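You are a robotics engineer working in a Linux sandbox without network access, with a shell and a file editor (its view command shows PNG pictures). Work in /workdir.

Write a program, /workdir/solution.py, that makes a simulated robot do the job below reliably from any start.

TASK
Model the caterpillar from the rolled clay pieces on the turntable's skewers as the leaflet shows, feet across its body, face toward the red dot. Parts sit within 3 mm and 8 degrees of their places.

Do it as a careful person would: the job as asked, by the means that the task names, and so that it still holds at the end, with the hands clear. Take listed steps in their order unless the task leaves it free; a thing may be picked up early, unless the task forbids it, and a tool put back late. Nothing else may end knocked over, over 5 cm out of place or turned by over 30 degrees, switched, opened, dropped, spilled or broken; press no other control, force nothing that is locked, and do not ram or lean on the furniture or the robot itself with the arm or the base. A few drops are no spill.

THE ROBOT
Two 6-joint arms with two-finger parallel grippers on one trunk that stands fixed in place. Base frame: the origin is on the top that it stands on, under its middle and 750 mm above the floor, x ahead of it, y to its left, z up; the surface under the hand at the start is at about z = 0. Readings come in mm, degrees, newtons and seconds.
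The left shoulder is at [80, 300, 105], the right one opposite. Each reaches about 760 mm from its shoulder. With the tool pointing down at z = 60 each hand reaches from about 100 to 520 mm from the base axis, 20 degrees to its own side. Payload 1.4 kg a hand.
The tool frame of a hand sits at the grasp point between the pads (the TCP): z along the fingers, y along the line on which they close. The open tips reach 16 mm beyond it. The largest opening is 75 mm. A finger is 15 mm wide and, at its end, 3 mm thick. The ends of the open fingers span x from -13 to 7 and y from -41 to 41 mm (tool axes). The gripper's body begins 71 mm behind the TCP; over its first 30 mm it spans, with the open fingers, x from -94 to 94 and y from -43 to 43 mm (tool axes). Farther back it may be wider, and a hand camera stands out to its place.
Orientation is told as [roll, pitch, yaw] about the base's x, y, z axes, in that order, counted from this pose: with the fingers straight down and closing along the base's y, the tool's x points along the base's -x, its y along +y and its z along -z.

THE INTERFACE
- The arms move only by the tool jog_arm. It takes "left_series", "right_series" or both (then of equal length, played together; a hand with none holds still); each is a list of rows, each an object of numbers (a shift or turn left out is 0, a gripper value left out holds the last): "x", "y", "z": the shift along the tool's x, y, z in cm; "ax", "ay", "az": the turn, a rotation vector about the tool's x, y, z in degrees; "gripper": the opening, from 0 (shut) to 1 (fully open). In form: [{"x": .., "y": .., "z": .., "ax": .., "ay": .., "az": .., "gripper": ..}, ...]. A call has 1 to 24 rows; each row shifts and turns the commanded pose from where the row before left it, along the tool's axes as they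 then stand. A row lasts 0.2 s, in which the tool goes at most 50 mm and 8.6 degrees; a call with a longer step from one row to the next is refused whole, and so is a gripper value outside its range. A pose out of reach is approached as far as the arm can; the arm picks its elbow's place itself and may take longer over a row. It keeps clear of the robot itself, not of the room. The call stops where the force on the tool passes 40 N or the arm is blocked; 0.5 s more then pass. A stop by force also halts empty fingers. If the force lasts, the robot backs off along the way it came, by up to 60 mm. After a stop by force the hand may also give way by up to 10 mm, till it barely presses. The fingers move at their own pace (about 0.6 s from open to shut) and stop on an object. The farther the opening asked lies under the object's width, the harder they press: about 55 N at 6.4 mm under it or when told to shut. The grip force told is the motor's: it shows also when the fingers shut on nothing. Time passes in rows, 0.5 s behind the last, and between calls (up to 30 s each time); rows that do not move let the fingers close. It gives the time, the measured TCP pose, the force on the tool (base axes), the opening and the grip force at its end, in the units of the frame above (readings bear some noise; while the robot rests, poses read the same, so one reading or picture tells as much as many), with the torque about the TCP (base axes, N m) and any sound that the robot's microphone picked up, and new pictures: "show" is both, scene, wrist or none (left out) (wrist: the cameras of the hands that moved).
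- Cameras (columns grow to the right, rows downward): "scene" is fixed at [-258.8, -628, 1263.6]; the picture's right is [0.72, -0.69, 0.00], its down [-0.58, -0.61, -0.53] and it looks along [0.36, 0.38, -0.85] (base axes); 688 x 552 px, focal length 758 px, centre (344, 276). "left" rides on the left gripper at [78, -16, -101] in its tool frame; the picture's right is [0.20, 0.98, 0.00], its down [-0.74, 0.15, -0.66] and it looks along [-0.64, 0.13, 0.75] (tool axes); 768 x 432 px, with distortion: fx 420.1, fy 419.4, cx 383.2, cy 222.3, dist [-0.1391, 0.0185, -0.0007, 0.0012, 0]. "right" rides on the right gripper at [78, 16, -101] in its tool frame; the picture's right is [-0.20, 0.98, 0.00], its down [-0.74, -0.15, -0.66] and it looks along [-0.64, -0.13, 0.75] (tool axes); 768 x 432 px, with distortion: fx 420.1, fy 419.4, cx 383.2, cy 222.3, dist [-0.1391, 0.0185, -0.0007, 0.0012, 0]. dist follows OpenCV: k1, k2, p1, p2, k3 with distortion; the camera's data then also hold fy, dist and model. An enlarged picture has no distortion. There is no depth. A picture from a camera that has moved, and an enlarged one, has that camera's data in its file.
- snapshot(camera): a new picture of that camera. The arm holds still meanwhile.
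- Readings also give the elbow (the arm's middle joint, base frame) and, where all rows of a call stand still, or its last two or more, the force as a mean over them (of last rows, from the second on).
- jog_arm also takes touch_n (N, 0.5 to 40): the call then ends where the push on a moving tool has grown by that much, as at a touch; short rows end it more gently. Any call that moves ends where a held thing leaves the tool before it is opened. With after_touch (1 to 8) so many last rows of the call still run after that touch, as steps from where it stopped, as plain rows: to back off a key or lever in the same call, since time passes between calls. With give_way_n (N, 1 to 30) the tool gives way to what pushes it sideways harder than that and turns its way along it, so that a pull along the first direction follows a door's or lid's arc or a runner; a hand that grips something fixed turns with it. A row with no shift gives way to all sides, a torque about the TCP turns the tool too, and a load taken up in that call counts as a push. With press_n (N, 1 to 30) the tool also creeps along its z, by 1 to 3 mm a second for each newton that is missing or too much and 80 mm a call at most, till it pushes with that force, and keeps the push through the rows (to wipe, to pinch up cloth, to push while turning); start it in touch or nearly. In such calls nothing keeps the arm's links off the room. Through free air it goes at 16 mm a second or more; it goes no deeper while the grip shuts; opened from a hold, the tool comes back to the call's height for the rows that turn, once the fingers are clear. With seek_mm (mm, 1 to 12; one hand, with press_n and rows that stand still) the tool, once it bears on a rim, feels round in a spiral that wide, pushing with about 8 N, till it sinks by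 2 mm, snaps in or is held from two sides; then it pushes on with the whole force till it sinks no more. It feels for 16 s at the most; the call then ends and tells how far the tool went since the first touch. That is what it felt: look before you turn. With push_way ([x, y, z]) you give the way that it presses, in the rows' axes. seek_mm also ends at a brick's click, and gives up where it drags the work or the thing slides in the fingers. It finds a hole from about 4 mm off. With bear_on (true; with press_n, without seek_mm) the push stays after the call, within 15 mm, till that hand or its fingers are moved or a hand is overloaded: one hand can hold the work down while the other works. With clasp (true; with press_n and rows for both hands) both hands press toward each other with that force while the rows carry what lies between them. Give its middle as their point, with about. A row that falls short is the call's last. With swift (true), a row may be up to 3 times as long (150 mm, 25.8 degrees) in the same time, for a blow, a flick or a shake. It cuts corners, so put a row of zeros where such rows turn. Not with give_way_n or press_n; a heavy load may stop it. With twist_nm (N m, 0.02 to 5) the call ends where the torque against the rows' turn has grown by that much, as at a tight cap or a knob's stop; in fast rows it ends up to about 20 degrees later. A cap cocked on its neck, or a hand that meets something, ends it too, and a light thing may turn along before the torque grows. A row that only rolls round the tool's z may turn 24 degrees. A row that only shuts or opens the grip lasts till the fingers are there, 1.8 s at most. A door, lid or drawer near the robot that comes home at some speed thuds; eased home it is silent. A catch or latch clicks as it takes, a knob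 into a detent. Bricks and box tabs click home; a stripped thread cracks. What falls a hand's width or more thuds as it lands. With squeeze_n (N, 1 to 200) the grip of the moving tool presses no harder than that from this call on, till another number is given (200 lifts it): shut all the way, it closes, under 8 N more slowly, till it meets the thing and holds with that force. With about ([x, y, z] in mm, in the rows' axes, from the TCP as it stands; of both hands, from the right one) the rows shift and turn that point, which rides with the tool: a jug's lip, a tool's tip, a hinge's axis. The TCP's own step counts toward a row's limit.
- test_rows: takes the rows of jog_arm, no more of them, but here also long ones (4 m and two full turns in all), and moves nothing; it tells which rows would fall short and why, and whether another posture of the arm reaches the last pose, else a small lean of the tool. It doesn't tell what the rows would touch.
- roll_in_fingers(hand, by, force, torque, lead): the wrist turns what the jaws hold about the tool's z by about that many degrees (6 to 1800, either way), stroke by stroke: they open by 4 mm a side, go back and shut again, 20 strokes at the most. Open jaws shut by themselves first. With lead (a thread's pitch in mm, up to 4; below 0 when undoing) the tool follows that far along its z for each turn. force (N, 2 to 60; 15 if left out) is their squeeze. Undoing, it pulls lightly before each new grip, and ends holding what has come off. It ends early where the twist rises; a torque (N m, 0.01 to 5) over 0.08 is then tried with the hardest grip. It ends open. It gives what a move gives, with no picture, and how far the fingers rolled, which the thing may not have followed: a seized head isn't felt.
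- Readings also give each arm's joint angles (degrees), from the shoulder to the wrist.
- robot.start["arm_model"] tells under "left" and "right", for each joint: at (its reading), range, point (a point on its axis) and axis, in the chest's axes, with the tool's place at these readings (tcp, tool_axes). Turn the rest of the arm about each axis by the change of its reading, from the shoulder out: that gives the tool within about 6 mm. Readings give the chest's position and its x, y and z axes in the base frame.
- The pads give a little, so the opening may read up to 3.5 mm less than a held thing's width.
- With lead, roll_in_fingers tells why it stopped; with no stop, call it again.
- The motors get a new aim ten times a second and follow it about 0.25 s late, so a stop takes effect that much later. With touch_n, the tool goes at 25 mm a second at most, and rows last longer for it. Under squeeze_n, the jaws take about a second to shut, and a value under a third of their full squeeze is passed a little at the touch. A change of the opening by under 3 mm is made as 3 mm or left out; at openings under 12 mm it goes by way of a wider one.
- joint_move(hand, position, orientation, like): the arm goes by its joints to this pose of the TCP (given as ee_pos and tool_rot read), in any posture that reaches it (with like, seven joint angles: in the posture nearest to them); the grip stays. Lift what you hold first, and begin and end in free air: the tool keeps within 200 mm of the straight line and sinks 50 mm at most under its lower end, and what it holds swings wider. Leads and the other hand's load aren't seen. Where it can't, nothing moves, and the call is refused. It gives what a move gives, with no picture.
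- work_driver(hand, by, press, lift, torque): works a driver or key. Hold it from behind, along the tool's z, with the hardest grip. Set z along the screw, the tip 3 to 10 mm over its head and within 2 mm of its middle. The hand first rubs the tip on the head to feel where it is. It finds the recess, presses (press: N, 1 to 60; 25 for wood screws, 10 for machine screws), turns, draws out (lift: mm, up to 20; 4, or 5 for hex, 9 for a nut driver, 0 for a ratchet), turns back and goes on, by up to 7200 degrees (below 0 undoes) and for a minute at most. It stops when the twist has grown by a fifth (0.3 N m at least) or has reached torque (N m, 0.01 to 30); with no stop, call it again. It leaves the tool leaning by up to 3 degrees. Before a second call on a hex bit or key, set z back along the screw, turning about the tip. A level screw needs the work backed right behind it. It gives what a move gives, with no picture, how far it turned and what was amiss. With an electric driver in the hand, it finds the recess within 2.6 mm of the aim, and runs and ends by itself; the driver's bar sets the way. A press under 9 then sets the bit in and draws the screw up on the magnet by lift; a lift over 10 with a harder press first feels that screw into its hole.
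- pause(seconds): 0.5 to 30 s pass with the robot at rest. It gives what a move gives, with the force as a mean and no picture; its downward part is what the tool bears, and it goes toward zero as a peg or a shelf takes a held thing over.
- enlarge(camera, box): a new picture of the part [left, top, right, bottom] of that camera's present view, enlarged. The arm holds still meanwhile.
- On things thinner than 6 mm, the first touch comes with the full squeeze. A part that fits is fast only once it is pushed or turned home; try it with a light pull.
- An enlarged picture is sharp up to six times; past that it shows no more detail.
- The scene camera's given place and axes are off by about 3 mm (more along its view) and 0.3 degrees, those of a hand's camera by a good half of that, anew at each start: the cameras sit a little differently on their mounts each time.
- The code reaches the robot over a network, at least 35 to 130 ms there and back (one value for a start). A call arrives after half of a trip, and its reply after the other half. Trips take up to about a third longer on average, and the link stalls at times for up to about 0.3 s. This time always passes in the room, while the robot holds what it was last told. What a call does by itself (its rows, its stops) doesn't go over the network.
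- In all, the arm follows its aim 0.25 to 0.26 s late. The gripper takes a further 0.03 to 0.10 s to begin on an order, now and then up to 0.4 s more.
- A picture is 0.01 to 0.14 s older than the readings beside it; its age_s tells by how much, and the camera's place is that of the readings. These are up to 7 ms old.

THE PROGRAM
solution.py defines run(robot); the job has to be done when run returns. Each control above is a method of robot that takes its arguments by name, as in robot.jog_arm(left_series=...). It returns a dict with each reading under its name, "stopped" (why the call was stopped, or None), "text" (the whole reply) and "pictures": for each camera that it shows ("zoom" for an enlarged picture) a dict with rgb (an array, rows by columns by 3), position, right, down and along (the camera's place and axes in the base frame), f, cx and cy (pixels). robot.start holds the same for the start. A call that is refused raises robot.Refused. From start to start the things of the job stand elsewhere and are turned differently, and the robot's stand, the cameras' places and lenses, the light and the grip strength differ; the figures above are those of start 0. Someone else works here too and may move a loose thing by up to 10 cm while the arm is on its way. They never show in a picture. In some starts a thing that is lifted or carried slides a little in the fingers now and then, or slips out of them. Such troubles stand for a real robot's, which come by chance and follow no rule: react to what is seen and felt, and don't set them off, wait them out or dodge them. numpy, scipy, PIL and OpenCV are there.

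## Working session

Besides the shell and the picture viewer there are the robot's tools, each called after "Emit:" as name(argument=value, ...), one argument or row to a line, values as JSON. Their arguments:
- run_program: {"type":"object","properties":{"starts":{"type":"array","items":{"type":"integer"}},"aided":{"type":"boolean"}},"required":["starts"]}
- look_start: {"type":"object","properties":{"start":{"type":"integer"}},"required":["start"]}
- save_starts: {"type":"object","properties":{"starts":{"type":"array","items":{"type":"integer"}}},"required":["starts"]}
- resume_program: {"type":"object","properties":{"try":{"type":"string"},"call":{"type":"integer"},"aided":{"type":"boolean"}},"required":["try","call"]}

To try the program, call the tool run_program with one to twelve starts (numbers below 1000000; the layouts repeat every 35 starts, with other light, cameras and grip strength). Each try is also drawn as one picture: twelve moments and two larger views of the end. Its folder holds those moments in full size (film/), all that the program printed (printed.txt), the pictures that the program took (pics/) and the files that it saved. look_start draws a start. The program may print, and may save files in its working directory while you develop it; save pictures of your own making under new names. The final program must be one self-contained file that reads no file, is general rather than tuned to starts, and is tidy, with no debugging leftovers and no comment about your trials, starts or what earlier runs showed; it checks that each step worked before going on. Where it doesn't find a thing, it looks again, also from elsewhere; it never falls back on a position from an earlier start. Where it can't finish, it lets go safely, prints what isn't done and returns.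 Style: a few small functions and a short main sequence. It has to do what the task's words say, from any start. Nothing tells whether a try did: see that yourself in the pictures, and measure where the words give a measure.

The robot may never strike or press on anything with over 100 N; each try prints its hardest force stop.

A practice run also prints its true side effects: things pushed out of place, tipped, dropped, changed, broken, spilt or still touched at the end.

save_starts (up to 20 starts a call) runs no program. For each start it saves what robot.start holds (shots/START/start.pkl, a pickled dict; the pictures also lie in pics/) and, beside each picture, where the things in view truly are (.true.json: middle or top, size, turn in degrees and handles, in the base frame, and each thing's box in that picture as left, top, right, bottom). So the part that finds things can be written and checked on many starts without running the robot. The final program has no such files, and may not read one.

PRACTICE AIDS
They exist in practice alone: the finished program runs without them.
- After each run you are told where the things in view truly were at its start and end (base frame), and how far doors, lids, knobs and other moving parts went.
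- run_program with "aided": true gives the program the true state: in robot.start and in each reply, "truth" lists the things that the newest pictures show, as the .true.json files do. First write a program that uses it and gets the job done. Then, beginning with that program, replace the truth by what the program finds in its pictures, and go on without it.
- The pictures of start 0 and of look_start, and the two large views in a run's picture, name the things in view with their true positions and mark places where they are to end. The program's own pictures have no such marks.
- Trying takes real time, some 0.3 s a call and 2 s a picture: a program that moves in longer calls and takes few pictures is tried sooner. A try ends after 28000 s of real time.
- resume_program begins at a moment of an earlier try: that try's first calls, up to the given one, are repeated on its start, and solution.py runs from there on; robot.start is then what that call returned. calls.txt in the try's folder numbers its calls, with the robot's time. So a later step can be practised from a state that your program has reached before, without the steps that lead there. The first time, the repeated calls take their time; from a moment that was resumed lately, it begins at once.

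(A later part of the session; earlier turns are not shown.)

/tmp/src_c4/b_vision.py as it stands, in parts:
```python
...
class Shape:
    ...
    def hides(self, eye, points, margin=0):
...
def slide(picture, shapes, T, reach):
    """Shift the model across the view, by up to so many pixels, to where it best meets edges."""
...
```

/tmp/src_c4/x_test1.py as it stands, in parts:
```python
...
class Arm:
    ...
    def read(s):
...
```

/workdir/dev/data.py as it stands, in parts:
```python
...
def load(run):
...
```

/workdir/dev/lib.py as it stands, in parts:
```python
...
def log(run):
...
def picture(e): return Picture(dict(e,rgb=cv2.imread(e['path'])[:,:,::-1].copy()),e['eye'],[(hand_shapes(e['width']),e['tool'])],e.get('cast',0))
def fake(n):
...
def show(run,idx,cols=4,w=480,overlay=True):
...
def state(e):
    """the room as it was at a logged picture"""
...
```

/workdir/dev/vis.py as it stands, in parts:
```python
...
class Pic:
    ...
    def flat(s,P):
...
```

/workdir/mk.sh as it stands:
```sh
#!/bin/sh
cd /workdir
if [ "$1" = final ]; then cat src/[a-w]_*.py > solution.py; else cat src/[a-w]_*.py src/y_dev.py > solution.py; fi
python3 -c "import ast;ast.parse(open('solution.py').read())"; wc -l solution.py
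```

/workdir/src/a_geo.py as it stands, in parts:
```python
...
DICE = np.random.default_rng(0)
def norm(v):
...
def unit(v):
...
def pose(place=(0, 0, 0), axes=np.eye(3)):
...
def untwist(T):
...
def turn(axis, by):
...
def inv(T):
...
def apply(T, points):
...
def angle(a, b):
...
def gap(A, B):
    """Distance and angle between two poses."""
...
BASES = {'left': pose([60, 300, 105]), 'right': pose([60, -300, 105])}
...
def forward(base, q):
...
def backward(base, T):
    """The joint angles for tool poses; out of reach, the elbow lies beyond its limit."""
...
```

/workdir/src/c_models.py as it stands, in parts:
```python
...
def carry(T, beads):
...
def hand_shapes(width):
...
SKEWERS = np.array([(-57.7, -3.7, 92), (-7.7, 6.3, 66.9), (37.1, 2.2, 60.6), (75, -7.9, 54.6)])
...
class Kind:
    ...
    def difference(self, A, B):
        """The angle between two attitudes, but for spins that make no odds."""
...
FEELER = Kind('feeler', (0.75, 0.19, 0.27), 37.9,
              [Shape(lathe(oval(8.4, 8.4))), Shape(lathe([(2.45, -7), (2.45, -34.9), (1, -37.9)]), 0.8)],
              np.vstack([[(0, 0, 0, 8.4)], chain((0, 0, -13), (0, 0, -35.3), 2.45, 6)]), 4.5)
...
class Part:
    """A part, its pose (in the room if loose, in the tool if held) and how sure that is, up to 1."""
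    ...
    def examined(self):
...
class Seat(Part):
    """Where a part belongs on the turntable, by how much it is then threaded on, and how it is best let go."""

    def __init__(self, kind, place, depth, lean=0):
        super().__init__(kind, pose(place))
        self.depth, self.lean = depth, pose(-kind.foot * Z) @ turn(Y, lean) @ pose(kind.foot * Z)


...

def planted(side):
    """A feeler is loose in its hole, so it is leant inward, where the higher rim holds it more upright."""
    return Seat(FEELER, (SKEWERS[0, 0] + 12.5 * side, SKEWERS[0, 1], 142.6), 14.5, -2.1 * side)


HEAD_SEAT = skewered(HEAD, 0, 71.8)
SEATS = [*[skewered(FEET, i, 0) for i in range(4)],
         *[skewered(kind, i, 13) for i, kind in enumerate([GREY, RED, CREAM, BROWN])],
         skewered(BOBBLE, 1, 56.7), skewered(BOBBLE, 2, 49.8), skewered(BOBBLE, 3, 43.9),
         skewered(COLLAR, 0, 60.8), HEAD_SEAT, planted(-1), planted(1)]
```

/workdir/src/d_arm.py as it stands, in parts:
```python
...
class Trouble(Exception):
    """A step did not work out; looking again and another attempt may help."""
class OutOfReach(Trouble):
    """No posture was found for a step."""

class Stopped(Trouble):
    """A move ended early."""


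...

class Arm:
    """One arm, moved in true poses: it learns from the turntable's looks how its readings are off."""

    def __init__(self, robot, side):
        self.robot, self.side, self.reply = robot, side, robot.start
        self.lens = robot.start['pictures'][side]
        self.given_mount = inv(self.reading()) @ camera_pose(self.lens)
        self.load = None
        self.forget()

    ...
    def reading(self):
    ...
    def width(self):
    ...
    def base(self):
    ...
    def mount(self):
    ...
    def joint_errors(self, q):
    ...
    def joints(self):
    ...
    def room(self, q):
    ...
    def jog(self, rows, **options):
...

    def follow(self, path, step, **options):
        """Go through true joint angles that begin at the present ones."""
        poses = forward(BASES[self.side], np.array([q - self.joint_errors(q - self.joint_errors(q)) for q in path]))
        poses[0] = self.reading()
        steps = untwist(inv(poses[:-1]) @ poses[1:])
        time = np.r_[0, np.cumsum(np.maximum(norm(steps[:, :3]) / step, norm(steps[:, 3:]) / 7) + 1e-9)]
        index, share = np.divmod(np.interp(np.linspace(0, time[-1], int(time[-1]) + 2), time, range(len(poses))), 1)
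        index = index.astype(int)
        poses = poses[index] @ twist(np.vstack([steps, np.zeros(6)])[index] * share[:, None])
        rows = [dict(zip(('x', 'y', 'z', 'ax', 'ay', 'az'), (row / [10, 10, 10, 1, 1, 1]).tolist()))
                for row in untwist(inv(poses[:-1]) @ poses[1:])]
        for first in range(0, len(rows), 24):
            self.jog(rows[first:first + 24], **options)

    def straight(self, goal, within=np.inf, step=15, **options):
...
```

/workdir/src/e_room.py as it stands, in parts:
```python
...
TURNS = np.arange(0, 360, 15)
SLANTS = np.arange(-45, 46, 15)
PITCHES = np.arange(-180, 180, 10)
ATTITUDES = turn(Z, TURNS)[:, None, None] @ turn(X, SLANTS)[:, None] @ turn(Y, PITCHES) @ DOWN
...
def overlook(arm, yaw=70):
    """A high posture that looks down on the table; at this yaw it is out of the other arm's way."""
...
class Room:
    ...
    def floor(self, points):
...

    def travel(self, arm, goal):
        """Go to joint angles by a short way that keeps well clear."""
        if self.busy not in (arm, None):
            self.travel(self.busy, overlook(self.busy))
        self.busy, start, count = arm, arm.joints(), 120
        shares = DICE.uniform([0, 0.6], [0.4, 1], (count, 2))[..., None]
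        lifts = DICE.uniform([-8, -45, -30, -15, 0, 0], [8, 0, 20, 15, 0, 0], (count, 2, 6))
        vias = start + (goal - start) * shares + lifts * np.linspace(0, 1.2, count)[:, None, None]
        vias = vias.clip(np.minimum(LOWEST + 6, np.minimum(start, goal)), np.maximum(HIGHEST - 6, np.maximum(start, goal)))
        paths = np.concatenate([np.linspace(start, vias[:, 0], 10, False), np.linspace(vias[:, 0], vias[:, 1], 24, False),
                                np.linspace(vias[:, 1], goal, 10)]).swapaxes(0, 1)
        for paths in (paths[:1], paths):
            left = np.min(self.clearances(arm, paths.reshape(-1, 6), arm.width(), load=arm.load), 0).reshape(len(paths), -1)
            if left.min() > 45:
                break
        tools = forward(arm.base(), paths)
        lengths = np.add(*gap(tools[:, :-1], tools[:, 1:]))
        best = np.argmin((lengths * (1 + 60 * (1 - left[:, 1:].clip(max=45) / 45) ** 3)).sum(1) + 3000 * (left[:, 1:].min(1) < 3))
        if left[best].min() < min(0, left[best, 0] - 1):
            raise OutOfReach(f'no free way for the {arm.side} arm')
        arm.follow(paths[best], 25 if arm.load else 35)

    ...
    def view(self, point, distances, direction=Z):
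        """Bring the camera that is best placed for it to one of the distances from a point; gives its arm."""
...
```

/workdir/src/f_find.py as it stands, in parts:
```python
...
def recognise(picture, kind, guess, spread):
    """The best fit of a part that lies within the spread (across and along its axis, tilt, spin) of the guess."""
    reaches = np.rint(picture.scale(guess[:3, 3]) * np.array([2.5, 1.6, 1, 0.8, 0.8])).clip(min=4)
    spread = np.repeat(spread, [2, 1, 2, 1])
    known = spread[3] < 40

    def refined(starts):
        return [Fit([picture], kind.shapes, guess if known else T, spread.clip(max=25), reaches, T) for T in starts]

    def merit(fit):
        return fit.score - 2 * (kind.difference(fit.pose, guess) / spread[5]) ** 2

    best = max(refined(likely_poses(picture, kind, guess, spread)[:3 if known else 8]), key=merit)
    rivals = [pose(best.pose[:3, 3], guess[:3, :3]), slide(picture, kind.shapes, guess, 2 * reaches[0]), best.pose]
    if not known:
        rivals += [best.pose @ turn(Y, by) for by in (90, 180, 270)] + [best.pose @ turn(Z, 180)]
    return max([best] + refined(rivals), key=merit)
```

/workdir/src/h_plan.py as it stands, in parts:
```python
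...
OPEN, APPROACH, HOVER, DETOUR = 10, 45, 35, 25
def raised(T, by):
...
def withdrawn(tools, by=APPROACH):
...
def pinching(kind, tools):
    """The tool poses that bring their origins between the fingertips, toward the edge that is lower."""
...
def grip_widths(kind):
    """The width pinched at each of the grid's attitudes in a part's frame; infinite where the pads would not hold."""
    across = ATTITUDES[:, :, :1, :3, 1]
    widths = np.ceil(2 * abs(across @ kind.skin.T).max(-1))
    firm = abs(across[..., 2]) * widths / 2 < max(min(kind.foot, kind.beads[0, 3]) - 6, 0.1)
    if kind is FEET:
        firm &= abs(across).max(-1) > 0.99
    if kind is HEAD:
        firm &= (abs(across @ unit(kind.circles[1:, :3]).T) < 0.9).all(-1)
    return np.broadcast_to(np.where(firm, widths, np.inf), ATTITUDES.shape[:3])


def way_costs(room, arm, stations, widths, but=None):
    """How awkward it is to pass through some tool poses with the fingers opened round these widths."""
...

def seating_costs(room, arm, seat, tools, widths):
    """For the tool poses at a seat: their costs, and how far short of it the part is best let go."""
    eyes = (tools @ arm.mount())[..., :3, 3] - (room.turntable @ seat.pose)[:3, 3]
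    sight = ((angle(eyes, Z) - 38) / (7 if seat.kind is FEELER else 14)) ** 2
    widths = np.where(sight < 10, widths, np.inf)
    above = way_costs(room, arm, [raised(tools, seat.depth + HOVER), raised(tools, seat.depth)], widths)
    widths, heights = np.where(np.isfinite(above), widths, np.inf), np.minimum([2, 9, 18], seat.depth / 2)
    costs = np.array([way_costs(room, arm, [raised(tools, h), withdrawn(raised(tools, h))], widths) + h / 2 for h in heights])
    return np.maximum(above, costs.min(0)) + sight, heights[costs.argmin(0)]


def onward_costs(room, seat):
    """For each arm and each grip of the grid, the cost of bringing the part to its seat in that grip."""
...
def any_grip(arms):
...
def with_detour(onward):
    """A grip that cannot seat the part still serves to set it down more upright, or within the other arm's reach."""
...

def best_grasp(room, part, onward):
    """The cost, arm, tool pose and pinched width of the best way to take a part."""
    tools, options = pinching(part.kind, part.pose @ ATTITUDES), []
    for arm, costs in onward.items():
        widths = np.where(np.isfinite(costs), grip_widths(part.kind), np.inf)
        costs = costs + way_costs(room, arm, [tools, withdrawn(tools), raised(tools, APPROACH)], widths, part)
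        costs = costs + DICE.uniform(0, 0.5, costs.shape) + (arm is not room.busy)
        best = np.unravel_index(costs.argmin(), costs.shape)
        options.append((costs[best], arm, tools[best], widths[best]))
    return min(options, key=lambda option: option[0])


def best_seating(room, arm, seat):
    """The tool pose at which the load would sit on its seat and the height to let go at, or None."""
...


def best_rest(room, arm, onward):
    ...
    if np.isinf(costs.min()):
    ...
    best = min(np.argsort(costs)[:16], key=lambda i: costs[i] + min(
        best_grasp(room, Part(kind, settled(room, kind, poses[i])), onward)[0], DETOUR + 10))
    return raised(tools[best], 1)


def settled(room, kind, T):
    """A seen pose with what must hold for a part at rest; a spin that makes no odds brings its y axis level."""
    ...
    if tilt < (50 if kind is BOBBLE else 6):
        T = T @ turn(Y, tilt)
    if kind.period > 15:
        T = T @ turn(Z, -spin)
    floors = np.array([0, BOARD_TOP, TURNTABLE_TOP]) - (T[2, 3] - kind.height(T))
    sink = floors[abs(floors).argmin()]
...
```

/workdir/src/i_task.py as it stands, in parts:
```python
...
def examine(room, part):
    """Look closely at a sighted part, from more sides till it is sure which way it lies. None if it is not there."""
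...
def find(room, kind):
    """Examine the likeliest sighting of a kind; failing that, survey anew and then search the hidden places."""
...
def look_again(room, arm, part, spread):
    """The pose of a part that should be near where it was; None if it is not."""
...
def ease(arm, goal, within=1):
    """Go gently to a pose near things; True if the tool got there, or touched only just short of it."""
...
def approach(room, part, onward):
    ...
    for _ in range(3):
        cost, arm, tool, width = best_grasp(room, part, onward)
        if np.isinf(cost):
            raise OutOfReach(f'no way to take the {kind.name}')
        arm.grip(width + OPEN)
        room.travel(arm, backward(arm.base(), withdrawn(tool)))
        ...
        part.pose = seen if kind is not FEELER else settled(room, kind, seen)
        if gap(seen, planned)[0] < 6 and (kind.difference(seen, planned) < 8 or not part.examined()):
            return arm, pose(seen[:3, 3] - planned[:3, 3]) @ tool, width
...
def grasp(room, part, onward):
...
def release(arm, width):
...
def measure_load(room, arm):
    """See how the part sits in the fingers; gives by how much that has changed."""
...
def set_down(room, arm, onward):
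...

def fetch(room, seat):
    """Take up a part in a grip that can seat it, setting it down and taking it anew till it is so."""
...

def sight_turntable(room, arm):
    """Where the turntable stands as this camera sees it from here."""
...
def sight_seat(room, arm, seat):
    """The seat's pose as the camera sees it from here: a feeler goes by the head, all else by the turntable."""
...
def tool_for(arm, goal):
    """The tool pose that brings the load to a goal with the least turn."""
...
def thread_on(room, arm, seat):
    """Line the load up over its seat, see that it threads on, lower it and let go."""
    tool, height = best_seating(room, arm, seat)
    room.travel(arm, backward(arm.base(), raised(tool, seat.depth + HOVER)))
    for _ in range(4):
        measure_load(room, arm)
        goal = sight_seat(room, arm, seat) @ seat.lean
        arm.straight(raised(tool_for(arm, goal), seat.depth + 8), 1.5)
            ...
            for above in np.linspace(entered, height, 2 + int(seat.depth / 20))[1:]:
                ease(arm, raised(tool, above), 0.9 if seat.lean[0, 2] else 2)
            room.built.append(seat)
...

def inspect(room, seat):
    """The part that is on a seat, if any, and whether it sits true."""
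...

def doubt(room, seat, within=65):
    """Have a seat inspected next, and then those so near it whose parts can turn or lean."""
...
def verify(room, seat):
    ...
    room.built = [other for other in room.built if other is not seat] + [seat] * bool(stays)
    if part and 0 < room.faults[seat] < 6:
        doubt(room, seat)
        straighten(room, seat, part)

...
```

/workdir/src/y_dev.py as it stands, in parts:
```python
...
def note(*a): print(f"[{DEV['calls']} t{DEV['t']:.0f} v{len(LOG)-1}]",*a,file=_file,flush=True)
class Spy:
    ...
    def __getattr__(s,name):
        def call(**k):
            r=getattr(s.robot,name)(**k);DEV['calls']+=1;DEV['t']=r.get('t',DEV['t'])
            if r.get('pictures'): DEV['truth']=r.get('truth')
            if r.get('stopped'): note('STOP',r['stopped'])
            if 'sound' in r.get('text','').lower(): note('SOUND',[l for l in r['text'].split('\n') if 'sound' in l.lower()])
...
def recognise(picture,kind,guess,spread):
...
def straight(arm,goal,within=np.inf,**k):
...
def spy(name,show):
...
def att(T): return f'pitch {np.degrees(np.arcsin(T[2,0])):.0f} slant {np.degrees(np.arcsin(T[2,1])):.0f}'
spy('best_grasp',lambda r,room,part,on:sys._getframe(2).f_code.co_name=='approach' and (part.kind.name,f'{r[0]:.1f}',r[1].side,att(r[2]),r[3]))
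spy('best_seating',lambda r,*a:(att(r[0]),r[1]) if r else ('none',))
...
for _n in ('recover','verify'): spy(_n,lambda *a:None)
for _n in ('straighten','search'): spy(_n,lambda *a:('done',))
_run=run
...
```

View /workdir/viz/m.png

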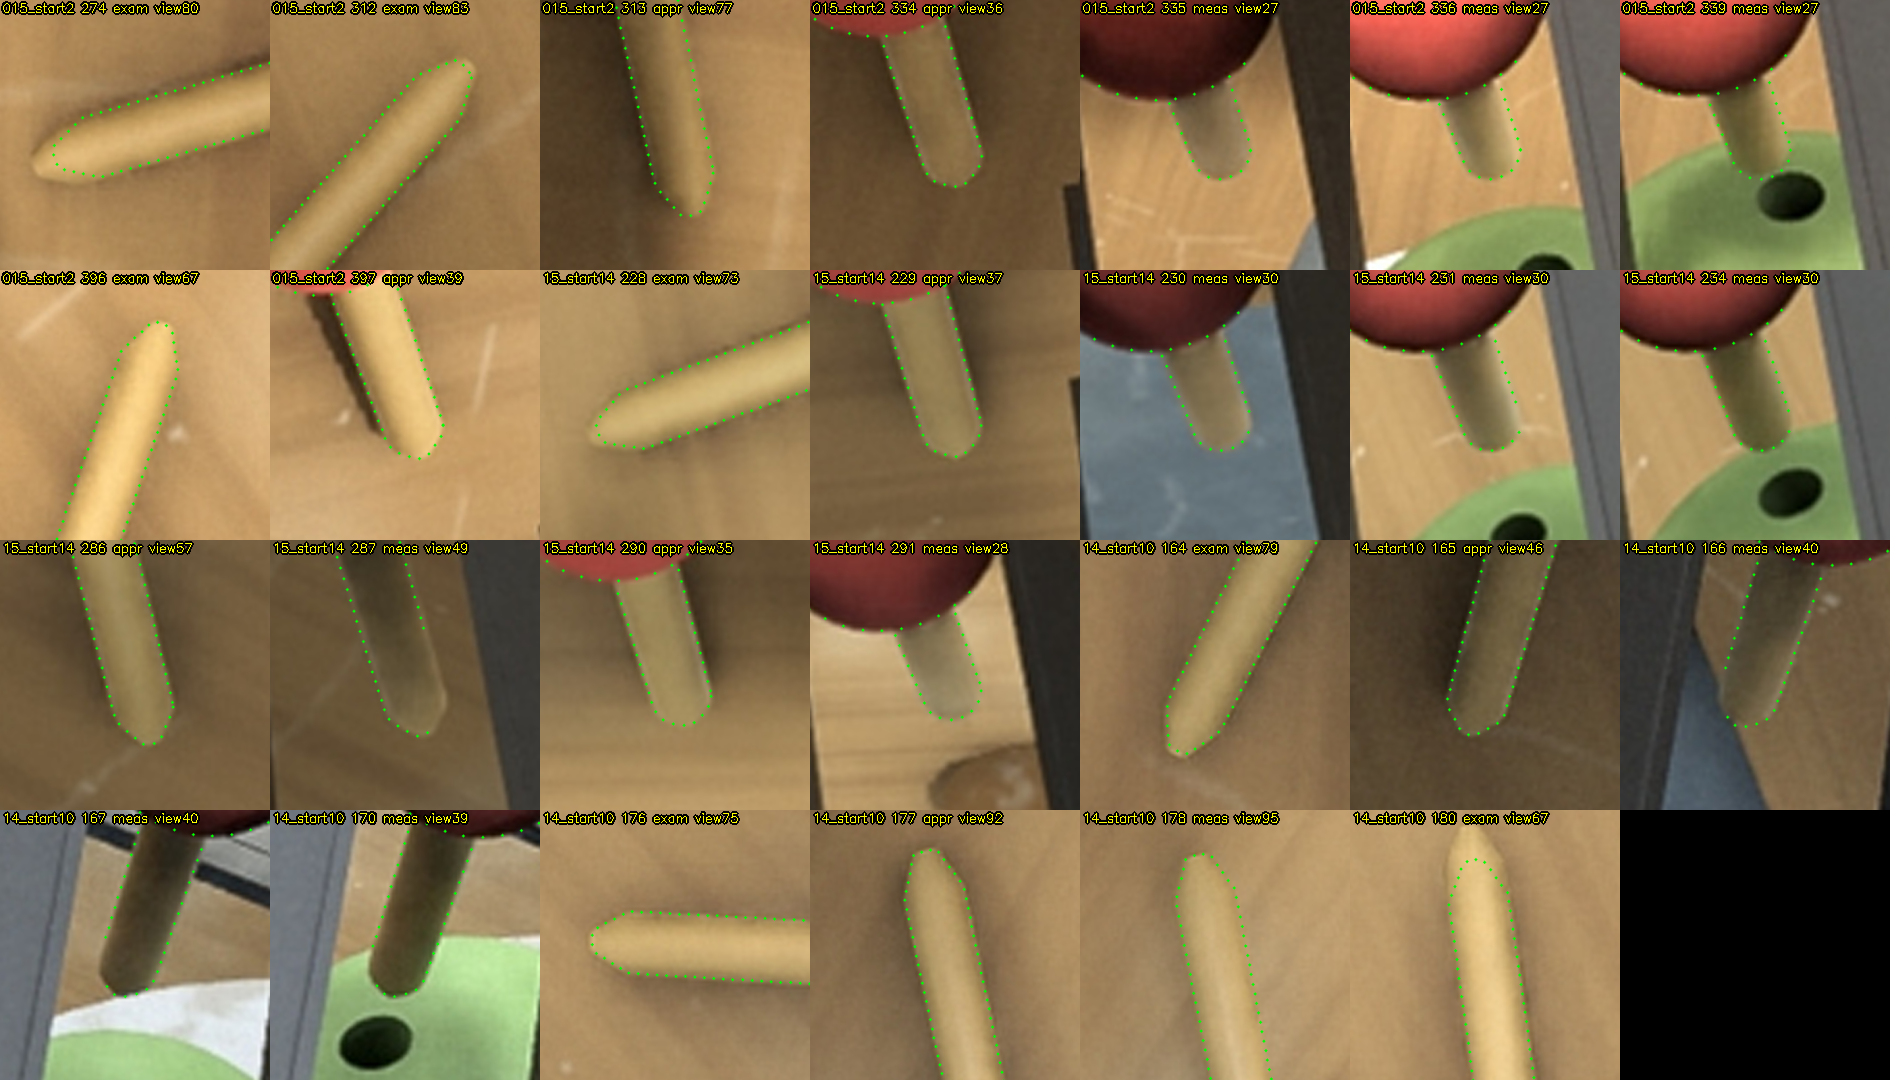

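```bash
cd /workdir && cp -r src /tmp/src_c5 && mv src/z_test.py /tmp/z_test18.py && python3 - <<'EOF'
import re
def sub(f,a,b):
    s=open('src/'+f).read();assert s.count(a)==1,(f,a,s.count(a));open('src/'+f,'w').write(s.replace(a,b))
sub('c_models.py','''    """Where a part belongs on the turntable, by how much it is then threaded on, and how it is best let go."""

    def __init__(self, kind, place, depth, lean=0):
        super().__init__(kind, pose(place))
        self.depth, self.lean = depth, pose(-kind.foot * Z) @ turn(Y, lean) @ pose(kind.foot * Z)
''','''    """Where a part belongs on the turntable, and by how much it is then threaded on."""

    def __init__(self, kind, place, depth):
        super().__init__(kind, pose(place))
        self.depth = depth
''')
sub('c_models.py','''def planted(side):
    """A feeler is loose in its hole, so it is leant inward, where the higher rim holds it more upright."""
    return Seat(FEELER, (SKEWERS[0, 0] + 12.5 * side, SKEWERS[0, 1], 142.6), 14.5, -2.1 * side)


''','')
sub('c_models.py','''HEAD_SEAT, planted(-1), planted(1)]''','''HEAD_SEAT,
         *[Seat(FEELER, apply(HEAD_SEAT.pose, (x, 0, 46.8)), 14.5) for x in (-12.5, 12.5)]]''')
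sub('d_arm.py','''class Stopped(Trouble):''','''class Crowded(Trouble):
    """There is no room for the fingers round a part."""


class Stopped(Trouble):''')
sub('d_arm.py','''class Arm:
''','''def rows_through(poses):
    return [dict(zip(('x', 'y', 'z', 'ax', 'ay', 'az'), (row / [10, 10, 10, 1, 1, 1]).tolist()))
            for row in untwist(inv(poses[:-1]) @ poses[1:])]


class Arm:
''')
sub('d_arm.py','''    def follow(self, path, step, **options):
        """Go through true joint angles that begin at the present ones."""
        poses = forward(BASES[self.side], np.array([q - self.joint_errors(q - self.joint_errors(q)) for q in path]))
        poses[0] = self.reading()
''','''    def as_read(self, path):
        """The readings along true joint angles that begin at the present ones."""
        poses = forward(BASES[self.side], np.array([q - self.joint_errors(q - self.joint_errors(q)) for q in path]))
        poses[0] = self.reading()
        return poses

    def reaches(self, tools):
        """Whether the robot's own body leaves the way through these tool poses free."""
        first, *rest = backward(self.base(), np.array(tools))
        rows = rows_through(self.as_read([*np.linspace(self.joints(), first, 14), *rest]))
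        with suppress(self.robot.Refused):
            return 'short' not in self.robot.test_rows(**{self.side + '_series': rows})['text']

    def follow(self, path, step, **options):
        poses = self.as_read(path)
''')
sub('d_arm.py','''        rows = [dict(zip(('x', 'y', 'z', 'ax', 'ay', 'az'), (row / [10, 10, 10, 1, 1, 1]).tolist()))
                for row in untwist(inv(poses[:-1]) @ poses[1:])]
        for first in range(0, len(rows), 24):
            self.jog(rows[first:first + 24], **options)
''','''        for first in range(0, len(poses) - 1, 24):
            leg = poses[first:first + 25]
            self.jog(rows_through(leg), **options)
            if gap(self.reading(), leg[-1])[0] > 25:
                raise OutOfReach(f'the {self.side} arm falls short')
''')
sub('e_room.py','''    def travel(self, arm, goal):
        """Go to joint angles by a short way that keeps well clear."""
        if self.busy not in (arm, None):
            self.travel(self.busy, overlook(self.busy))
        self.busy, start, count = arm, arm.joints(), 120
''','''    def take_turn(self, arm):
        if self.busy not in (arm, None):
            self.travel(self.busy, overlook(self.busy))
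        self.busy = arm

    def travel(self, arm, goal):
        """Go to joint angles by a short way that keeps well clear."""
        self.take_turn(arm)
        start, count = arm.joints(), 120
''')
sub('f_find.py','''slide(picture, kind.shapes, guess, 2 * reaches[0]), best.pose]
''','''slide(picture, kind.shapes, guess, 2 * reaches[0]), guess, best.pose]
    if kind is FEELER:
        sideways = unit(np.cross(Z, apply(inv(best.pose), picture.pose[:3, 3])))
        rivals += [best.pose @ turn(sideways, by) for by in (-14, -6, 6, 14)]
''')
sub('h_plan.py','''    widths = np.ceil(2 * abs(across @ kind.skin.T).max(-1))
''','''    if kind is FEELER:
        return np.broadcast_to(np.where(abs(across[..., 2]) < 0.6, 17, np.inf), ATTITUDES.shape[:3])
    widths = np.ceil(2 * abs(across @ kind.skin.T).max(-1))
''')
sub('h_plan.py','''def seating_costs(room, arm, seat, tools, widths):
    """For the tool poses at a seat: their costs, and how far short of it the part is best let go."""
    eyes = (tools @ arm.mount())[..., :3, 3] - (room.turntable @ seat.pose)[:3, 3]
    sight = ((angle(eyes, Z) - 38) / (7 if seat.kind is FEELER else 14)) ** 2
''','''def sight_costs(arm, kind, grips):
    """How badly the camera sees a part at these poses in the tool; of a feeler, the tip has to show."""
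    eye = arm.mount()[:3, 3]
    off = angle(apply(inv(grips), eye), Z) - 38
    if kind is not FEELER:
        return (off / 14) ** 2
    tips = apply(grips, -kind.foot * Z).reshape(-1, 3)
    hidden = np.any([shape.hides(eye, tips, 3) for shape in hand_shapes(15.5)], 0)
    return (off / 8) ** 2 + 7 * hidden.reshape(off.shape)


def seating_costs(room, arm, seat, tools, widths):
    """For the tool poses at a seat: their costs, and how far short of it the part is best let go."""
    sight = sight_costs(arm, seat.kind, inv(tools) @ room.turntable @ seat.pose)
''')
s=open('src/h_plan.py').read();a=s.index('def best_grasp');b=s.index('def best_seating')
open('src/h_plan.py','w').write(s[:a]+'''def grasp_costs(room, part, onward):
    """The tool poses that take a part, and for each arm their costs."""
    tools = pinching(part.kind, part.pose @ ATTITUDES)
    stations, widths = [withdrawn(tools), tools, raised(tools, APPROACH)], grip_widths(part.kind)
    return tools, np.array([costs + way_costs(room, arm, stations, np.where(np.isfinite(costs), widths, np.inf), part)
                            + (arm is not room.busy) for arm, costs in onward.items()])


def best_grasp(room, part, onward):
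    """The arm, tool pose and pinched width of the best way to take a part that the robot finds in reach."""
    tools, costs = grasp_costs(room, part, onward)
    costs += DICE.uniform(0, 0.5, costs.shape)
    for _ in range(80):
        best = np.unravel_index(costs.argmin(), costs.shape)
        if np.isinf(costs[best]):
            break
        arm, tool = list(onward)[best[0]], tools[best[1:]]
        room.take_turn(arm)
        if arm.reaches([withdrawn(tool), tool, raised(tool, APPROACH)]):
            return arm, tool, grip_widths(part.kind)[best[1:]]
        costs[best[0]] += 100 / (gap(tools, tool)[1] + 0.01)
    raise Crowded(f'no way to take the {part.kind.name}')


'''+s[b:])
sub('h_plan.py','''        best_grasp(room, Part(kind, settled(room, kind, poses[i])), onward)[0], DETOUR + 10))''','''        grasp_costs(room, Part(kind, settled(room, kind, poses[i])), onward)[1].min(), DETOUR + 10))''')
sub('h_plan.py','''        T = T @ turn(Y, tilt)
''','''        T = T @ turn(Y, tilt)
    if kind is FEELER and 50 < tilt < 120 and np.ptp(room.floor(carry(T, kind.beads)[:, :3])) == 0:
        T = T @ turn(Y, tilt - 81)
''')
sub('i_task.py','''        cost, arm, tool, width = best_grasp(room, part, onward)
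        if np.isinf(cost):
            raise OutOfReach(f'no way to take the {kind.name}')
''','''        arm, tool, width = best_grasp(room, part, onward)
''')
s=open('src/i_task.py').read();a=s.index('def fetch');b=s.index('def sight_turntable')
open('src/i_task.py','w').write(s[:a]+'''def take_up(room, part, onward):
    arm = grasp(room, part, onward)
    room.loose = [other for other in room.loose if other is not part]
    arm.straight(raised(arm.tool(), APPROACH))
    measure_load(room, arm)
    return arm


def make_room(room, part):
    """Move a close neighbour away from a part that cannot be taken."""
    near = [other for other in room.loose if other is not part and gap(other.pose, part.pose)[0] < 100]
    if not near:
        raise Trouble(f'the {part.kind.name} is out of reach')
    other = examine(room, min(near, key=lambda other: gap(other.pose, part.pose)[0] + DICE.uniform(0, 30)))
    if other:
        with suppress(Crowded):
            set_down(room, take_up(room, other, any_grip(room.arms)), any_grip(room.arms))


def fetch(room, seat):
    """Take up a part in a grip that can seat it, setting it down and taking it anew till it is so."""
    for _ in range(8):
        part, onward = find(room, seat.kind), onward_costs(room, seat)
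        try:
            arm = take_up(room, part, with_detour(onward) if part.examined() else any_grip(room.arms))
        except Crowded:
            make_room(room, part)
            continue
        if part.examined() and best_seating(room, arm, seat):
            return arm
        set_down(room, arm, onward)
    raise Trouble(f'no grip serves to seat the {seat.kind.name}')


'''+s[b:])
sub('i_task.py','''    tool, height = best_seating(room, arm, seat)
''','''    seating = best_seating(room, arm, seat)
    if not seating:
        raise Trouble(f'the {seat.kind.name} cannot be seated in this grip')
    tool, height = seating
''')
sub('i_task.py','goal = sight_seat(room, arm, seat) @ seat.lean','goal = sight_seat(room, arm, seat)')
sub('i_task.py','0.9 if seat.lean[0, 2] else 2','0.9 if seat.kind is FEELER else 2')
s=open('src/i_task.py').read();a=s.index('def inspect');b=s.index('def doubt')
open('src/i_task.py','w').write(s[:a]+'''def stands_upright(room, eye, knob, goal):
    """A feeler is loose in its hole. It may lean a little more inward, where the higher rim holds it."""
    knob = eye + (knob - eye) * (goal - eye)[2] / (knob - eye)[2]
    return norm((knob - goal - 0.8 * unit((apply(room.turntable, SKEWERS[0]) - goal) * [1, 1, 0]))) < 2.9


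def inspect(room, seat):
    """The part that is on a seat, if any, and whether it sits true."""
    kind = seat.kind
    steepness, spread = (3, [2.5, 1.5, 6, 6]) if kind is FEELER else (1.2, [1, 4, 4, 30])
    arm = room.view((room.turntable @ seat.pose)[:3, 3], (200, 250, 320), steepness * Z - room.turntable[:3, 1])
    goal = sight_seat(room, arm, seat)
    seen = look_again(room, arm, Part(kind, goal), spread)
    if seen is None or norm((seen - goal)[:2, 3]) > 8 or angle(seen[:3, 2], Z) > 25:
        return None, False
    if kind is FEELER:
        true = stands_upright(room, arm.eye()[:3, 3], seen[:3, 3], goal[:3, 3])
    else:
        true = kind.period == 15 or kind.difference(seen, goal) < 5
    return Part(kind, seen), true and (seen - goal)[2, 3] < 2.5


def straighten(room, seat, part):
    """Take hold of a part on its seat, and turn or press it home."""
    arm = grasp(room, part, any_grip(room.arms))
    try:
        measure_load(room, arm)
        goal = room.turntable @ seat.pose
        goal[:2, 3] = (arm.tool() @ arm.load.pose)[:2, 3]
        ease(arm, raised(tool_for(arm, goal), 0.5), 0.8)
    finally:
        release(arm, arm.width())


def replant(room, seat, part):
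    """Draw a leaning feeler out and stand it in again."""
    room.built.remove(seat)
    part = Part(FEELER, pose(part.pose[:3, 3]), 0.9)
    thread_on(room, take_up(room, part, onward_costs(room, seat)), seat)


'''+s[b:])
sub('i_task.py','''    if part and 0 < room.faults[seat] < 6:
        doubt(room, seat)
        straighten(room, seat, part)''','''    if part and 0 < room.faults[seat] < 7:
        doubt(room, seat)
        (replant if seat.kind is FEELER else straighten)(room, seat, part)''')
sub('y_dev.py','''spy('best_grasp',lambda r,room,part,on:sys._getframe(2).f_code.co_name=='approach' and (part.kind.name,f'{r[0]:.1f}',r[1].side,att(r[2]),r[3]))''','''spy('best_grasp',lambda r,room,part,on:(part.kind.name,f"{DEV['cost']:.1f}",r[0].side,att(r[1]),r[2]))
spy('grasp_costs',lambda r,*a:DEV.update(cost=r[1].min()))''')
sub('y_dev.py',"('straighten','search')","('straighten','search','replant','make_room')")
sub('y_dev.py',"DEV['calls']+=1;DEV['t']","DEV['calls']+=name!='test_rows';DEV['t']")
sub('y_dev.py',"            if r.get('stopped')","            if name=='test_rows' and 'short' in r['text']: note('      balk',r['text'][:110])\n            if r.get('stopped')")
EOF
grep -n "test_rows" runs/016*/calls.txt | head -2; ./mk.sh; cat > /tmp/o3.py <<'EOF'
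exec(open('/workdir/dev/lib.py').read())
L=log('015_start2')
for i in (274,293,312,314):
    e=L[i];k,g,s,T,q,m=e['fits'][0];t=time.time();f=recognise(picture(e),FEELER,g,s);print(i,q,f.quality,angle(T[:3,2],Z),angle(f.pose[:3,2],Z),f.pose[:3,3],angle(settled(state(e),FEELER,f.pose)[:3,2],Z),time.time()-t)
for run,i in (('015_start2',274),('015_start14',228),('015_start14',286),('014_start10',164)):
    e=log(run)[i];room=state(e);room.built=SEATS[:14];seat=SEATS[14];on=onward_costs(room,seat)
    part=Part(FEELER,settled(room,FEELER,e['fits'][0][3]));room.loose=[p for p in room.loose if gap(p.pose,part.pose)[0]>15]
    for p,o in ((part,with_detour(on)),(Part(FEELER,pose((room.turntable@seat.pose)[:3,3])),on)):
        tools,c=grasp_costs(room,p,o)
        for j in np.argsort(c,axis=None)[:3]:
            a,*b=np.unravel_index(j,c.shape);print(run,p.pose[:3,3],room.arms[a].side,f'{c.flat[j]:.1f}','slant',SLANTS[b[1]],'pitch',PITCHES[b[2]],sight_costs(room.arms[a],FEELER,inv(tools[tuple(b)])@p.pose))
EOF
python3 /tmp/o3.py
```

```text
8:8 19.4 s test_rows
9:9 19.4 s test_rows
1610 solution.py
274 0.8849557522123894 0.9245283018867925 70.09753242234535 54.917600734893924 [ 175.97 -303.7    18.2 ] 80.99999999993766 0.49001383781433105
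293 0.9333333333333333 0.9304347826086956 66.47553721428129 62.53612500454711 [ 176.11 -303.61   18.32] 80.99999999995856 0.39179062843322754
312 0.9344262295081968 0.9391304347826087 75.38594604843901 60.18685252954507 [ 175.69 -303.21   17.99] 80.99999999995246 0.39510273933410645
314 0.3870967741935484 1.0 79.23419045951624 82.52629470774758 [ 172.46 -302.06   56.97] 81.00000000000311 0.22331476211547852
015_start2 [ 175.86 -303.67   18.39] right 12.1 slant 30 pitch 60 7.2255924055290865
015_start2 [ 175.86 -303.67   18.39] right 15.0 slant 30 pitch 70 7.16302332938381
015_start2 [ 175.86 -303.67   18.39] right 16.2 slant 30 pitch 50 8.474949766406638
015_start2 [315.82 -54.38 188.6 ] right 4.2 slant 30 pitch -10 1.4790520325525176
015_start2 [315.82 -54.38 188.6 ] right 5.1 slant 30 pitch 0 0.0712194770629205
015_start2 [315.82 -54.38 188.6 ] right 5.3 slant 30 pitch -10 1.4790520325525176
015_start14 [ 454.44 -575.04   18.39] right 10.9 slant -30 pitch 40 0.02361355101441845
015_start14 [ 454.44 -575.04   18.39] right 11.0 slant -30 pitch 30 0.03917113562667983
015_start14 [ 454.44 -575.04   18.39] right 12.5 slant 30 pitch 50 8.462921359035143
015_start14 [ 378.3  -199.88  188.6 ] right 4.2 slant 30 pitch -10 1.544420597207187
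015_start14 [ 378.3  -199.88  188.6 ] right 4.2 slant 30 pitch -10 1.544420597207187
015_start14 [ 378.3  -199.88  188.6 ] right 4.9 slant 30 pitch -10 1.544420597207187
015_start14 [ 335.42 -407.55   18.39] right 34.2 slant 15 pitch 80 7.857151942589526
015_start14 [ 335.42 -407.55   18.39] right 34.5 slant 0 pitch 80 7.9319706004200174
015_start14 [ 335.42 -407.55   18.39] right 34.7 slant 30 pitch -80 76.20516825096372
015_start14 [ 378.3  -199.88  188.6 ] right 4.2 slant 30 pitch -10 1.544420597207187
015_start14 [ 378.3  -199.88  188.6 ] right 4.2 slant 30 pitch -10 1.544420597207187
015_start14 [ 378.3  -199.88  188.6 ] right 4.9 slant 30 pitch -10 1.544420597207187
014_start10 [ 213.83 -127.11   18.39] right 18.7 slant 30 pitch 70 7.096084546946091
014_start10 [ 213.83 -127.11   18.39] left 26.9 slant 15 pitch 40 10.32873706588032
014_start10 [ 213.83 -127.11   18.39] left 28.0 slant 0 pitch 50 12.793377778243535
014_start10 [357.36 -61.54 188.6 ] right 4.0 slant 30 pitch -10 1.3218093307041812
014_start10 [357.36 -61.54 188.6 ] right 4.9 slant 30 pitch -10 1.3218093307041812
014_start10 [357.36 -61.54 188.6 ] right 5.0 slant 30 pitch 0 0.03671146787148173
```

```bash
cd /workdir && cat > /tmp/o4.py <<'EOF'
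exec(open('/workdir/dev/lib.py').read())
np.set_printoptions(precision=0)
P=(PITCHES>=-70)&(PITCHES<=100)
print(PITCHES[P])
for run,i in (('015_start2',274),('015_start14',228),('014_start10',164)):
    e=log(run)[i];room=state(e)
    for nb in (13,14):
        room.built=SEATS[:nb];seat=SEATS[nb]
        for arm in room.arms:
            tools=room.turntable@seat.pose@pinching(FEELER,ATTITUDES)
            s=sight_costs(arm,FEELER,inv(pinching(FEELER,ATTITUDES)))
            c=seating_costs(room,arm,seat,tools,grip_widths(FEELER))[0].min(0)
            if np.isfinite(c).any() and (nb==14):
                print(run,room.turntable[:2,3],nb,arm.side);print(c[1:6][:,P])
for arm in room.arms: print(arm.side);print(sight_costs(arm,FEELER,inv(pinching(FEELER,ATTITUDES)))[0][1:6][:,P])
EOF
python3 /tmp/o4.py
```

```text
[-70 -60 -50 -40 -30 -20 -10   0  10  20  30  40  50  60  70  80  90 100]
015_start2 [ 319. -100.] 14 left
[[inf inf inf inf 19. inf inf inf inf inf inf inf inf inf inf inf inf inf]
 [inf inf inf inf 14. inf inf inf inf inf inf inf inf inf inf inf inf inf]
 [inf inf inf inf inf inf inf inf inf inf inf inf inf inf inf inf inf inf]
 [inf inf inf inf inf inf inf inf inf inf inf inf inf inf inf inf inf inf]
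 [inf inf inf inf inf 11.  6.  3.  6.  8. inf inf inf inf inf inf inf inf]]
015_start2 [ 319. -100.] 14 right
[[inf inf inf inf inf 11.  6.  4.  3.  4.  4.  5. 12. 14. 20. inf inf inf]
 [inf inf inf inf inf  7.  4. inf 16. 17. inf inf 12. inf inf inf inf inf]
 [inf inf inf inf inf 14. inf inf inf inf inf inf inf 12. inf inf inf inf]
 [inf inf inf inf 13. 10.  9. inf 11. inf inf inf inf 10.  8. inf inf inf]
 [inf inf inf inf inf  6.  3.  1.  9. 10. 11. inf 10.  8.  8. inf inf inf]]
015_start14 [ 384. -245.] 14 right
[[inf inf inf inf inf 11.  6.  4.  3.  3.  4.  6. 14. 19. inf inf inf inf]
 [inf inf inf inf inf  8. inf inf 13. 15. inf inf 12. inf inf inf inf inf]
 [inf inf inf inf inf inf inf inf inf inf inf inf inf 12. inf inf inf inf]
 [inf inf inf inf 11.  5. inf inf 11. inf inf inf inf 10.  8. inf inf inf]
 [inf inf inf inf inf  6.  3.  1.  8. 10. 11. 11. 10.  8.  8. inf inf inf]]
014_start10 [ 361. -107.] 14 left
[[inf inf inf inf inf inf 11. inf inf inf inf inf inf inf inf inf inf inf]
 [inf inf inf inf inf inf inf inf inf inf inf inf inf inf inf inf inf inf]
 [inf inf inf inf inf inf inf inf inf inf inf inf inf inf inf inf inf inf]
 [inf inf inf inf inf inf inf inf inf inf inf inf inf inf inf inf inf inf]
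 [inf inf inf inf inf 11.  6.  4.  6.  8. inf inf inf inf inf inf inf inf]]
014_start10 [ 361. -107.] 14 right
[[inf inf inf inf inf inf  7.  4.  3.  4.  4.  5. 13. 15. 21. inf inf inf]
 [inf inf inf inf inf  8. inf inf inf 17. inf inf inf  9. inf inf inf inf]
 [inf inf inf inf inf inf inf inf inf inf inf inf inf 11. 10. inf inf inf]
 [inf inf inf inf 14. inf inf inf inf inf inf inf inf 11.  9. inf inf inf]
 [inf inf inf inf inf  6.  2.  1.  8. 10. inf inf 10.  8.  8. inf inf inf]]
left
[[55. 40. 28. 17. 10.  4.  1.  0.  8.  9. 10. 10.  9.  7.  7.  9. 12. 18.]
 [60. 43. 29. 17.  9.  3.  0.  0.  3. 14. 20. 20. 14.  9.  7.  8. 11. 18.]
 [65. 47. 31. 19. 10.  4.  1.  0.  3.  8. 21. 20. 14.  9.  7.  8. 12. 19.]
 [68. 50. 34. 22. 12.  6.  2.  0.  7.  9. 11. 11.  9.  7.  7.  9. 14. 21.]
 [69. 52. 38. 26. 17. 10.  5.  2.  1.  0.  0.  0.  7.  8.  9. 13. 18. 26.]]
right
[[71. 54. 39. 27. 17. 10.  5.  2.  1.  0.  0.  0.  7.  8.  9. 12. 18. 25.]
 [70. 51. 35. 23. 13.  6.  2.  0.  7.  9. 11. 11.  9.  7.  7.  9. 14. 21.]
 [67. 48. 32. 20. 10.  4.  1.  0.  2.  7. 20. 21. 14.  9.  7.  8. 11. 18.]
 [62. 45. 30. 18.  9.  4.  1.  0.  2. 14. 20. 20. 14. 10.  7.  8. 11. 17.]
 [56. 41. 28. 18. 10.  5.  1.  0.  7.  9. 10. 10.  9.  7.  7.  8. 12. 18.]]
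```

```bash
cd /workdir && cat > dev/sub.py <<'EOF'
def sub(f,a,b):
    s=open('/workdir/src/'+f).read();assert s.count(a)==1,(f,a,s.count(a));open('/workdir/src/'+f,'w').write(s.replace(a,b))
def between(f,a,b,new):
    s=open('/workdir/src/'+f).read();i=s.index(a);j=s.index(b,i) if b else len(s);open('/workdir/src/'+f,'w').write(s[:i]+new+s[j:])
EOF
python3 - <<'EOF'
exec(open('/workdir/dev/sub.py').read())
sub('e_room.py','SLANTS = np.arange(-45, 46, 15)','SLANTS = np.array([-45, -30, -16, -8, 0, 8, 16, 30, 45])')
sub('h_plan.py','> 0.99','> 0.999')
sub('h_plan.py','shape.hides(eye, tips, 3)','shape.hides(eye, tips, 2.6)')
sub('h_plan.py','(off / 8) ** 2 + 7 * hidden','(off / 9) ** 2 + 10 * hidden')
sub('i_task.py','''        if gap(seen, planned)[0] < 6 and (kind.difference(seen, planned) < 8 or not part.examined()):''','''        if gap(seen, planned)[0] < 6 and (kind.difference(part.pose, planned) < 8 or not part.examined()):''')
EOF
sed -i 's/\[1:6\]/[1:8]/g' /tmp/o4.py; python3 /tmp/o4.py | head -34;python3 /tmp/o4.py | tail -8;  python3 /tmp/o3.py | grep 18.39
```

```text
[-70 -60 -50 -40 -30 -20 -10   0  10  20  30  40  50  60  70  80  90 100]
015_start2 [ 319. -100.] 14 left
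[[inf inf inf inf 17. inf inf inf inf inf inf inf inf inf inf inf inf inf]
 [inf inf inf inf 12. inf inf inf inf inf inf inf inf inf inf inf inf inf]
 [inf inf inf inf 11. inf inf inf inf inf inf inf inf inf inf inf inf inf]
 [inf inf inf inf inf inf inf inf inf inf inf inf inf inf inf inf inf inf]
 [inf inf inf inf 10. inf inf inf inf inf inf inf inf inf inf inf inf inf]
 [inf inf inf inf 11. inf inf inf inf inf inf inf inf inf inf inf inf inf]
 [inf inf inf inf inf  9.  5.  3.  6.  8. inf inf inf inf inf inf inf inf]]
015_start2 [ 319. -100.] 14 right
[[inf inf inf inf inf  9.  5.  3.  3.  4.  4.  5. inf inf inf inf inf inf]
 [inf inf inf inf inf  6.  3.  5.  6. inf inf inf inf inf inf inf inf inf]
 [inf inf inf inf 10.  6. inf inf inf inf inf inf inf inf inf inf inf inf]
 [inf inf inf inf 10. 13. inf inf inf inf inf inf inf inf inf inf inf inf]
 [inf inf inf inf  9. 11. inf inf inf  8. inf inf  8.  3.  2. inf inf inf]
 [inf inf inf inf 11.  9.  3.  2.  3. inf inf inf inf inf inf inf inf inf]
 [inf inf inf inf  9.  5.  2.  1. inf inf inf inf inf inf inf inf inf inf]]
015_start14 [ 384. -245.] 14 right
[[inf inf inf inf inf  9.  5.  3.  3.  3.  4.  6. inf inf inf inf inf inf]
 [inf inf inf inf inf  7.  4. inf  5. inf inf inf inf inf inf inf inf inf]
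 [inf inf inf inf 11.  9. inf inf inf inf inf inf inf inf inf inf inf inf]
 [inf inf inf inf 12. inf inf inf inf inf inf inf inf inf inf inf inf inf]
 [inf inf inf inf 10. inf inf inf inf  9. inf inf  8.  3.  2. inf inf inf]
 [inf inf inf inf  9.  4.  3. inf  3. inf inf inf inf inf inf inf inf inf]
 [inf inf inf inf  9.  5.  2.  1. inf inf inf inf inf inf inf inf inf inf]]
014_start10 [ 361. -107.] 14 left
[[inf inf inf inf inf inf 10. inf inf inf inf inf inf inf inf inf inf inf]
 [inf inf inf inf inf inf inf inf inf inf inf inf inf inf inf inf inf inf]
 [inf inf inf inf inf inf inf inf inf inf inf inf inf inf inf inf inf inf]
 [inf inf inf inf inf inf inf inf inf inf inf inf inf inf inf inf inf inf]
 [inf inf inf inf inf inf inf inf inf inf inf inf inf inf inf inf inf inf]
 [inf inf inf inf 12. inf inf inf inf inf inf inf inf inf inf inf inf inf]
 [inf inf inf inf inf  9.  5.  4.  6.  8. inf inf inf inf inf inf inf inf]]
014_start10 [ 361. -107.] 14 right
right
[[56. 42. 31. 21. 14.  8.  4.  2.  0.  0.  0.  0.  0. 10. 12. 14. 18. 24.]
 [55. 41. 28. 18. 10.  5.  2.  0.  0. 11. 13. 13. 11. 10. 10. 12. 15. 21.]
 [54. 39. 27. 17.  9.  4.  1.  0.  1. 13. 16. 16. 14. 11. 10. 11. 14. 20.]
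 [53. 38. 26. 16.  8.  3.  1.  0.  2.  6. 20. 21. 16. 12. 10. 11. 14. 19.]
 [51. 36. 24. 15.  8.  3.  0.  0.  2.  7. 13. 14.  7.  2.  0.  0.  3.  8.]
 [49. 35. 24. 14.  7.  3.  0.  0.  2. 15. 19. 20. 16. 12. 10. 11. 13. 18.]
 [44. 32. 22. 14.  8.  4.  1.  0. 10. 12. 13. 13. 12. 10. 10. 11. 14. 19.]]
015_start2 [ 175.86 -303.67   18.39] right 31.1 slant 30 pitch 50 11.165392408024998
015_start2 [ 175.86 -303.67   18.39] right 33.3 slant 30 pitch 60 10.178245851282242
015_start2 [ 175.86 -303.67   18.39] right 33.4 slant -30 pitch -40 22.56533765315514
015_start14 [ 454.44 -575.04   18.39] right 5.8 slant 8 pitch 60 1.7882669830431717
015_start14 [ 454.44 -575.04   18.39] right 10.1 slant 8 pitch 70 0.0759781126920682
015_start14 [ 454.44 -575.04   18.39] right 11.0 slant -30 pitch 30 0.03095003308774702
015_start14 [ 335.42 -407.55   18.39] right 34.1 slant 16 pitch 80 10.698920615973888
015_start14 [ 335.42 -407.55   18.39] right 34.5 slant 0 pitch 80 10.736371832430631
015_start14 [ 335.42 -407.55   18.39] right 34.7 slant 30 pitch -80 60.21149096372444
014_start10 [ 213.83 -127.11   18.39] left 27.0 slant 16 pitch 40 12.298952766425895
014_start10 [ 213.83 -127.11   18.39] left 27.0 slant 8 pitch 40 15.491725761037927
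014_start10 [ 213.83 -127.11   18.39] left 28.0 slant 0 pitch 50 14.577483676636867
```

```bash
cd /workdir && cat > /tmp/o5.py <<'EOF'
exec(open('/workdir/dev/lib.py').read())
np.set_printoptions(precision=0)
done=[]
for n in range(35):
    f=glob.glob(f'/workdir/shots/{n}/pics/*scene*true.json')[0];T=json.load(open(f));T=T if isinstance(T,list) else T['things']
    t=[t for t in T if 'turntable' in t['name']]
    if not t: print(n,'?');continue
    t=t[0];key=np.array([*t['centre'][:2],t['yaw']])
    if any(norm(key-k)<25 for k in done): continue
    done.append(key);room=fake(0);room.turntable=pose([*key[:2],46])@turn(Z,key[2]);room.board=pose([key[0]-20,key[1],0]);room.leaflet=room.board@pose([167,0,0])
    out=[]
    for nb in (13,14):
        room.built=SEATS[:nb];seat=SEATS[nb];on=onward_costs(room,seat)
        cs=[grasp_costs(room,Part(FEELER,room.board@pose([0,y,18.4])@turn(Z,a)@turn(Y,-81)),on)[1].min() for y in (-220,220) for a in range(0,360,45)]
        re=grasp_costs(room,Part(FEELER,room.turntable@seat.pose),on)[1].min()
        out+=[np.sort(cs)[:6],f'replant {re:.0f}']
    print(n,key,*out)
EOF
python3 /tmp/o5.py
```

```text
0 [ 376. -156.  -90.] [5. 5. 5. 5. 5. 6.] replant 2 [5. 5. 5. 5. 5. 6.] replant 4
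2 [ 326. -106.  -90.] [5. 5. 5. 5. 5. 6.] replant 2 [6. 6. 6. 6. 6. 7.] replant 4
3 [ 376. -256.  -90.] [4. 4. 4. 4. 4. 4.] replant 2 [6. 6. 6. 6. 6. 6.] replant 4
4 [372. -39. -90.] [4. 4. 4. 4. 4. 5.] replant 2 [ 5.  5.  5.  5.  6. 11.] replant 3
8 [368. -64. -89.] [3. 3. 3. 3. 5. 5.] replant 2 [ 5.  5.  5.  5.  7. 11.] replant 4
9 [347. -51. 163.] [6. 6. 6. 6. 7. 7.] replant 2 [7. 7. 7. 8. 8. 8.] replant 2
10 [ 376. -106.  -90.] [4. 4. 4. 4. 5. 6.] replant 2 [11. 11. 11. 11. 11. 11.] replant 4
12 [367.  58. -89.] [5. 5. 5. 5. 7. 7.] replant 2 [6. 6. 6. 6. 8. 8.] replant 3
31 [302.  -7. 162.] [5. 5. 5. 5. 5. 5.] replant 2 [7. 7. 7. 8. 8. 8.] replant 2
```

```bash
cd /workdir && ./mk.sh && free -m
```

```text
1610 solution.py
               total        used        free      shared  buff/cache   available
Mem:            3984         363        3528          13         326        3621
Swap:              0           0           0
```

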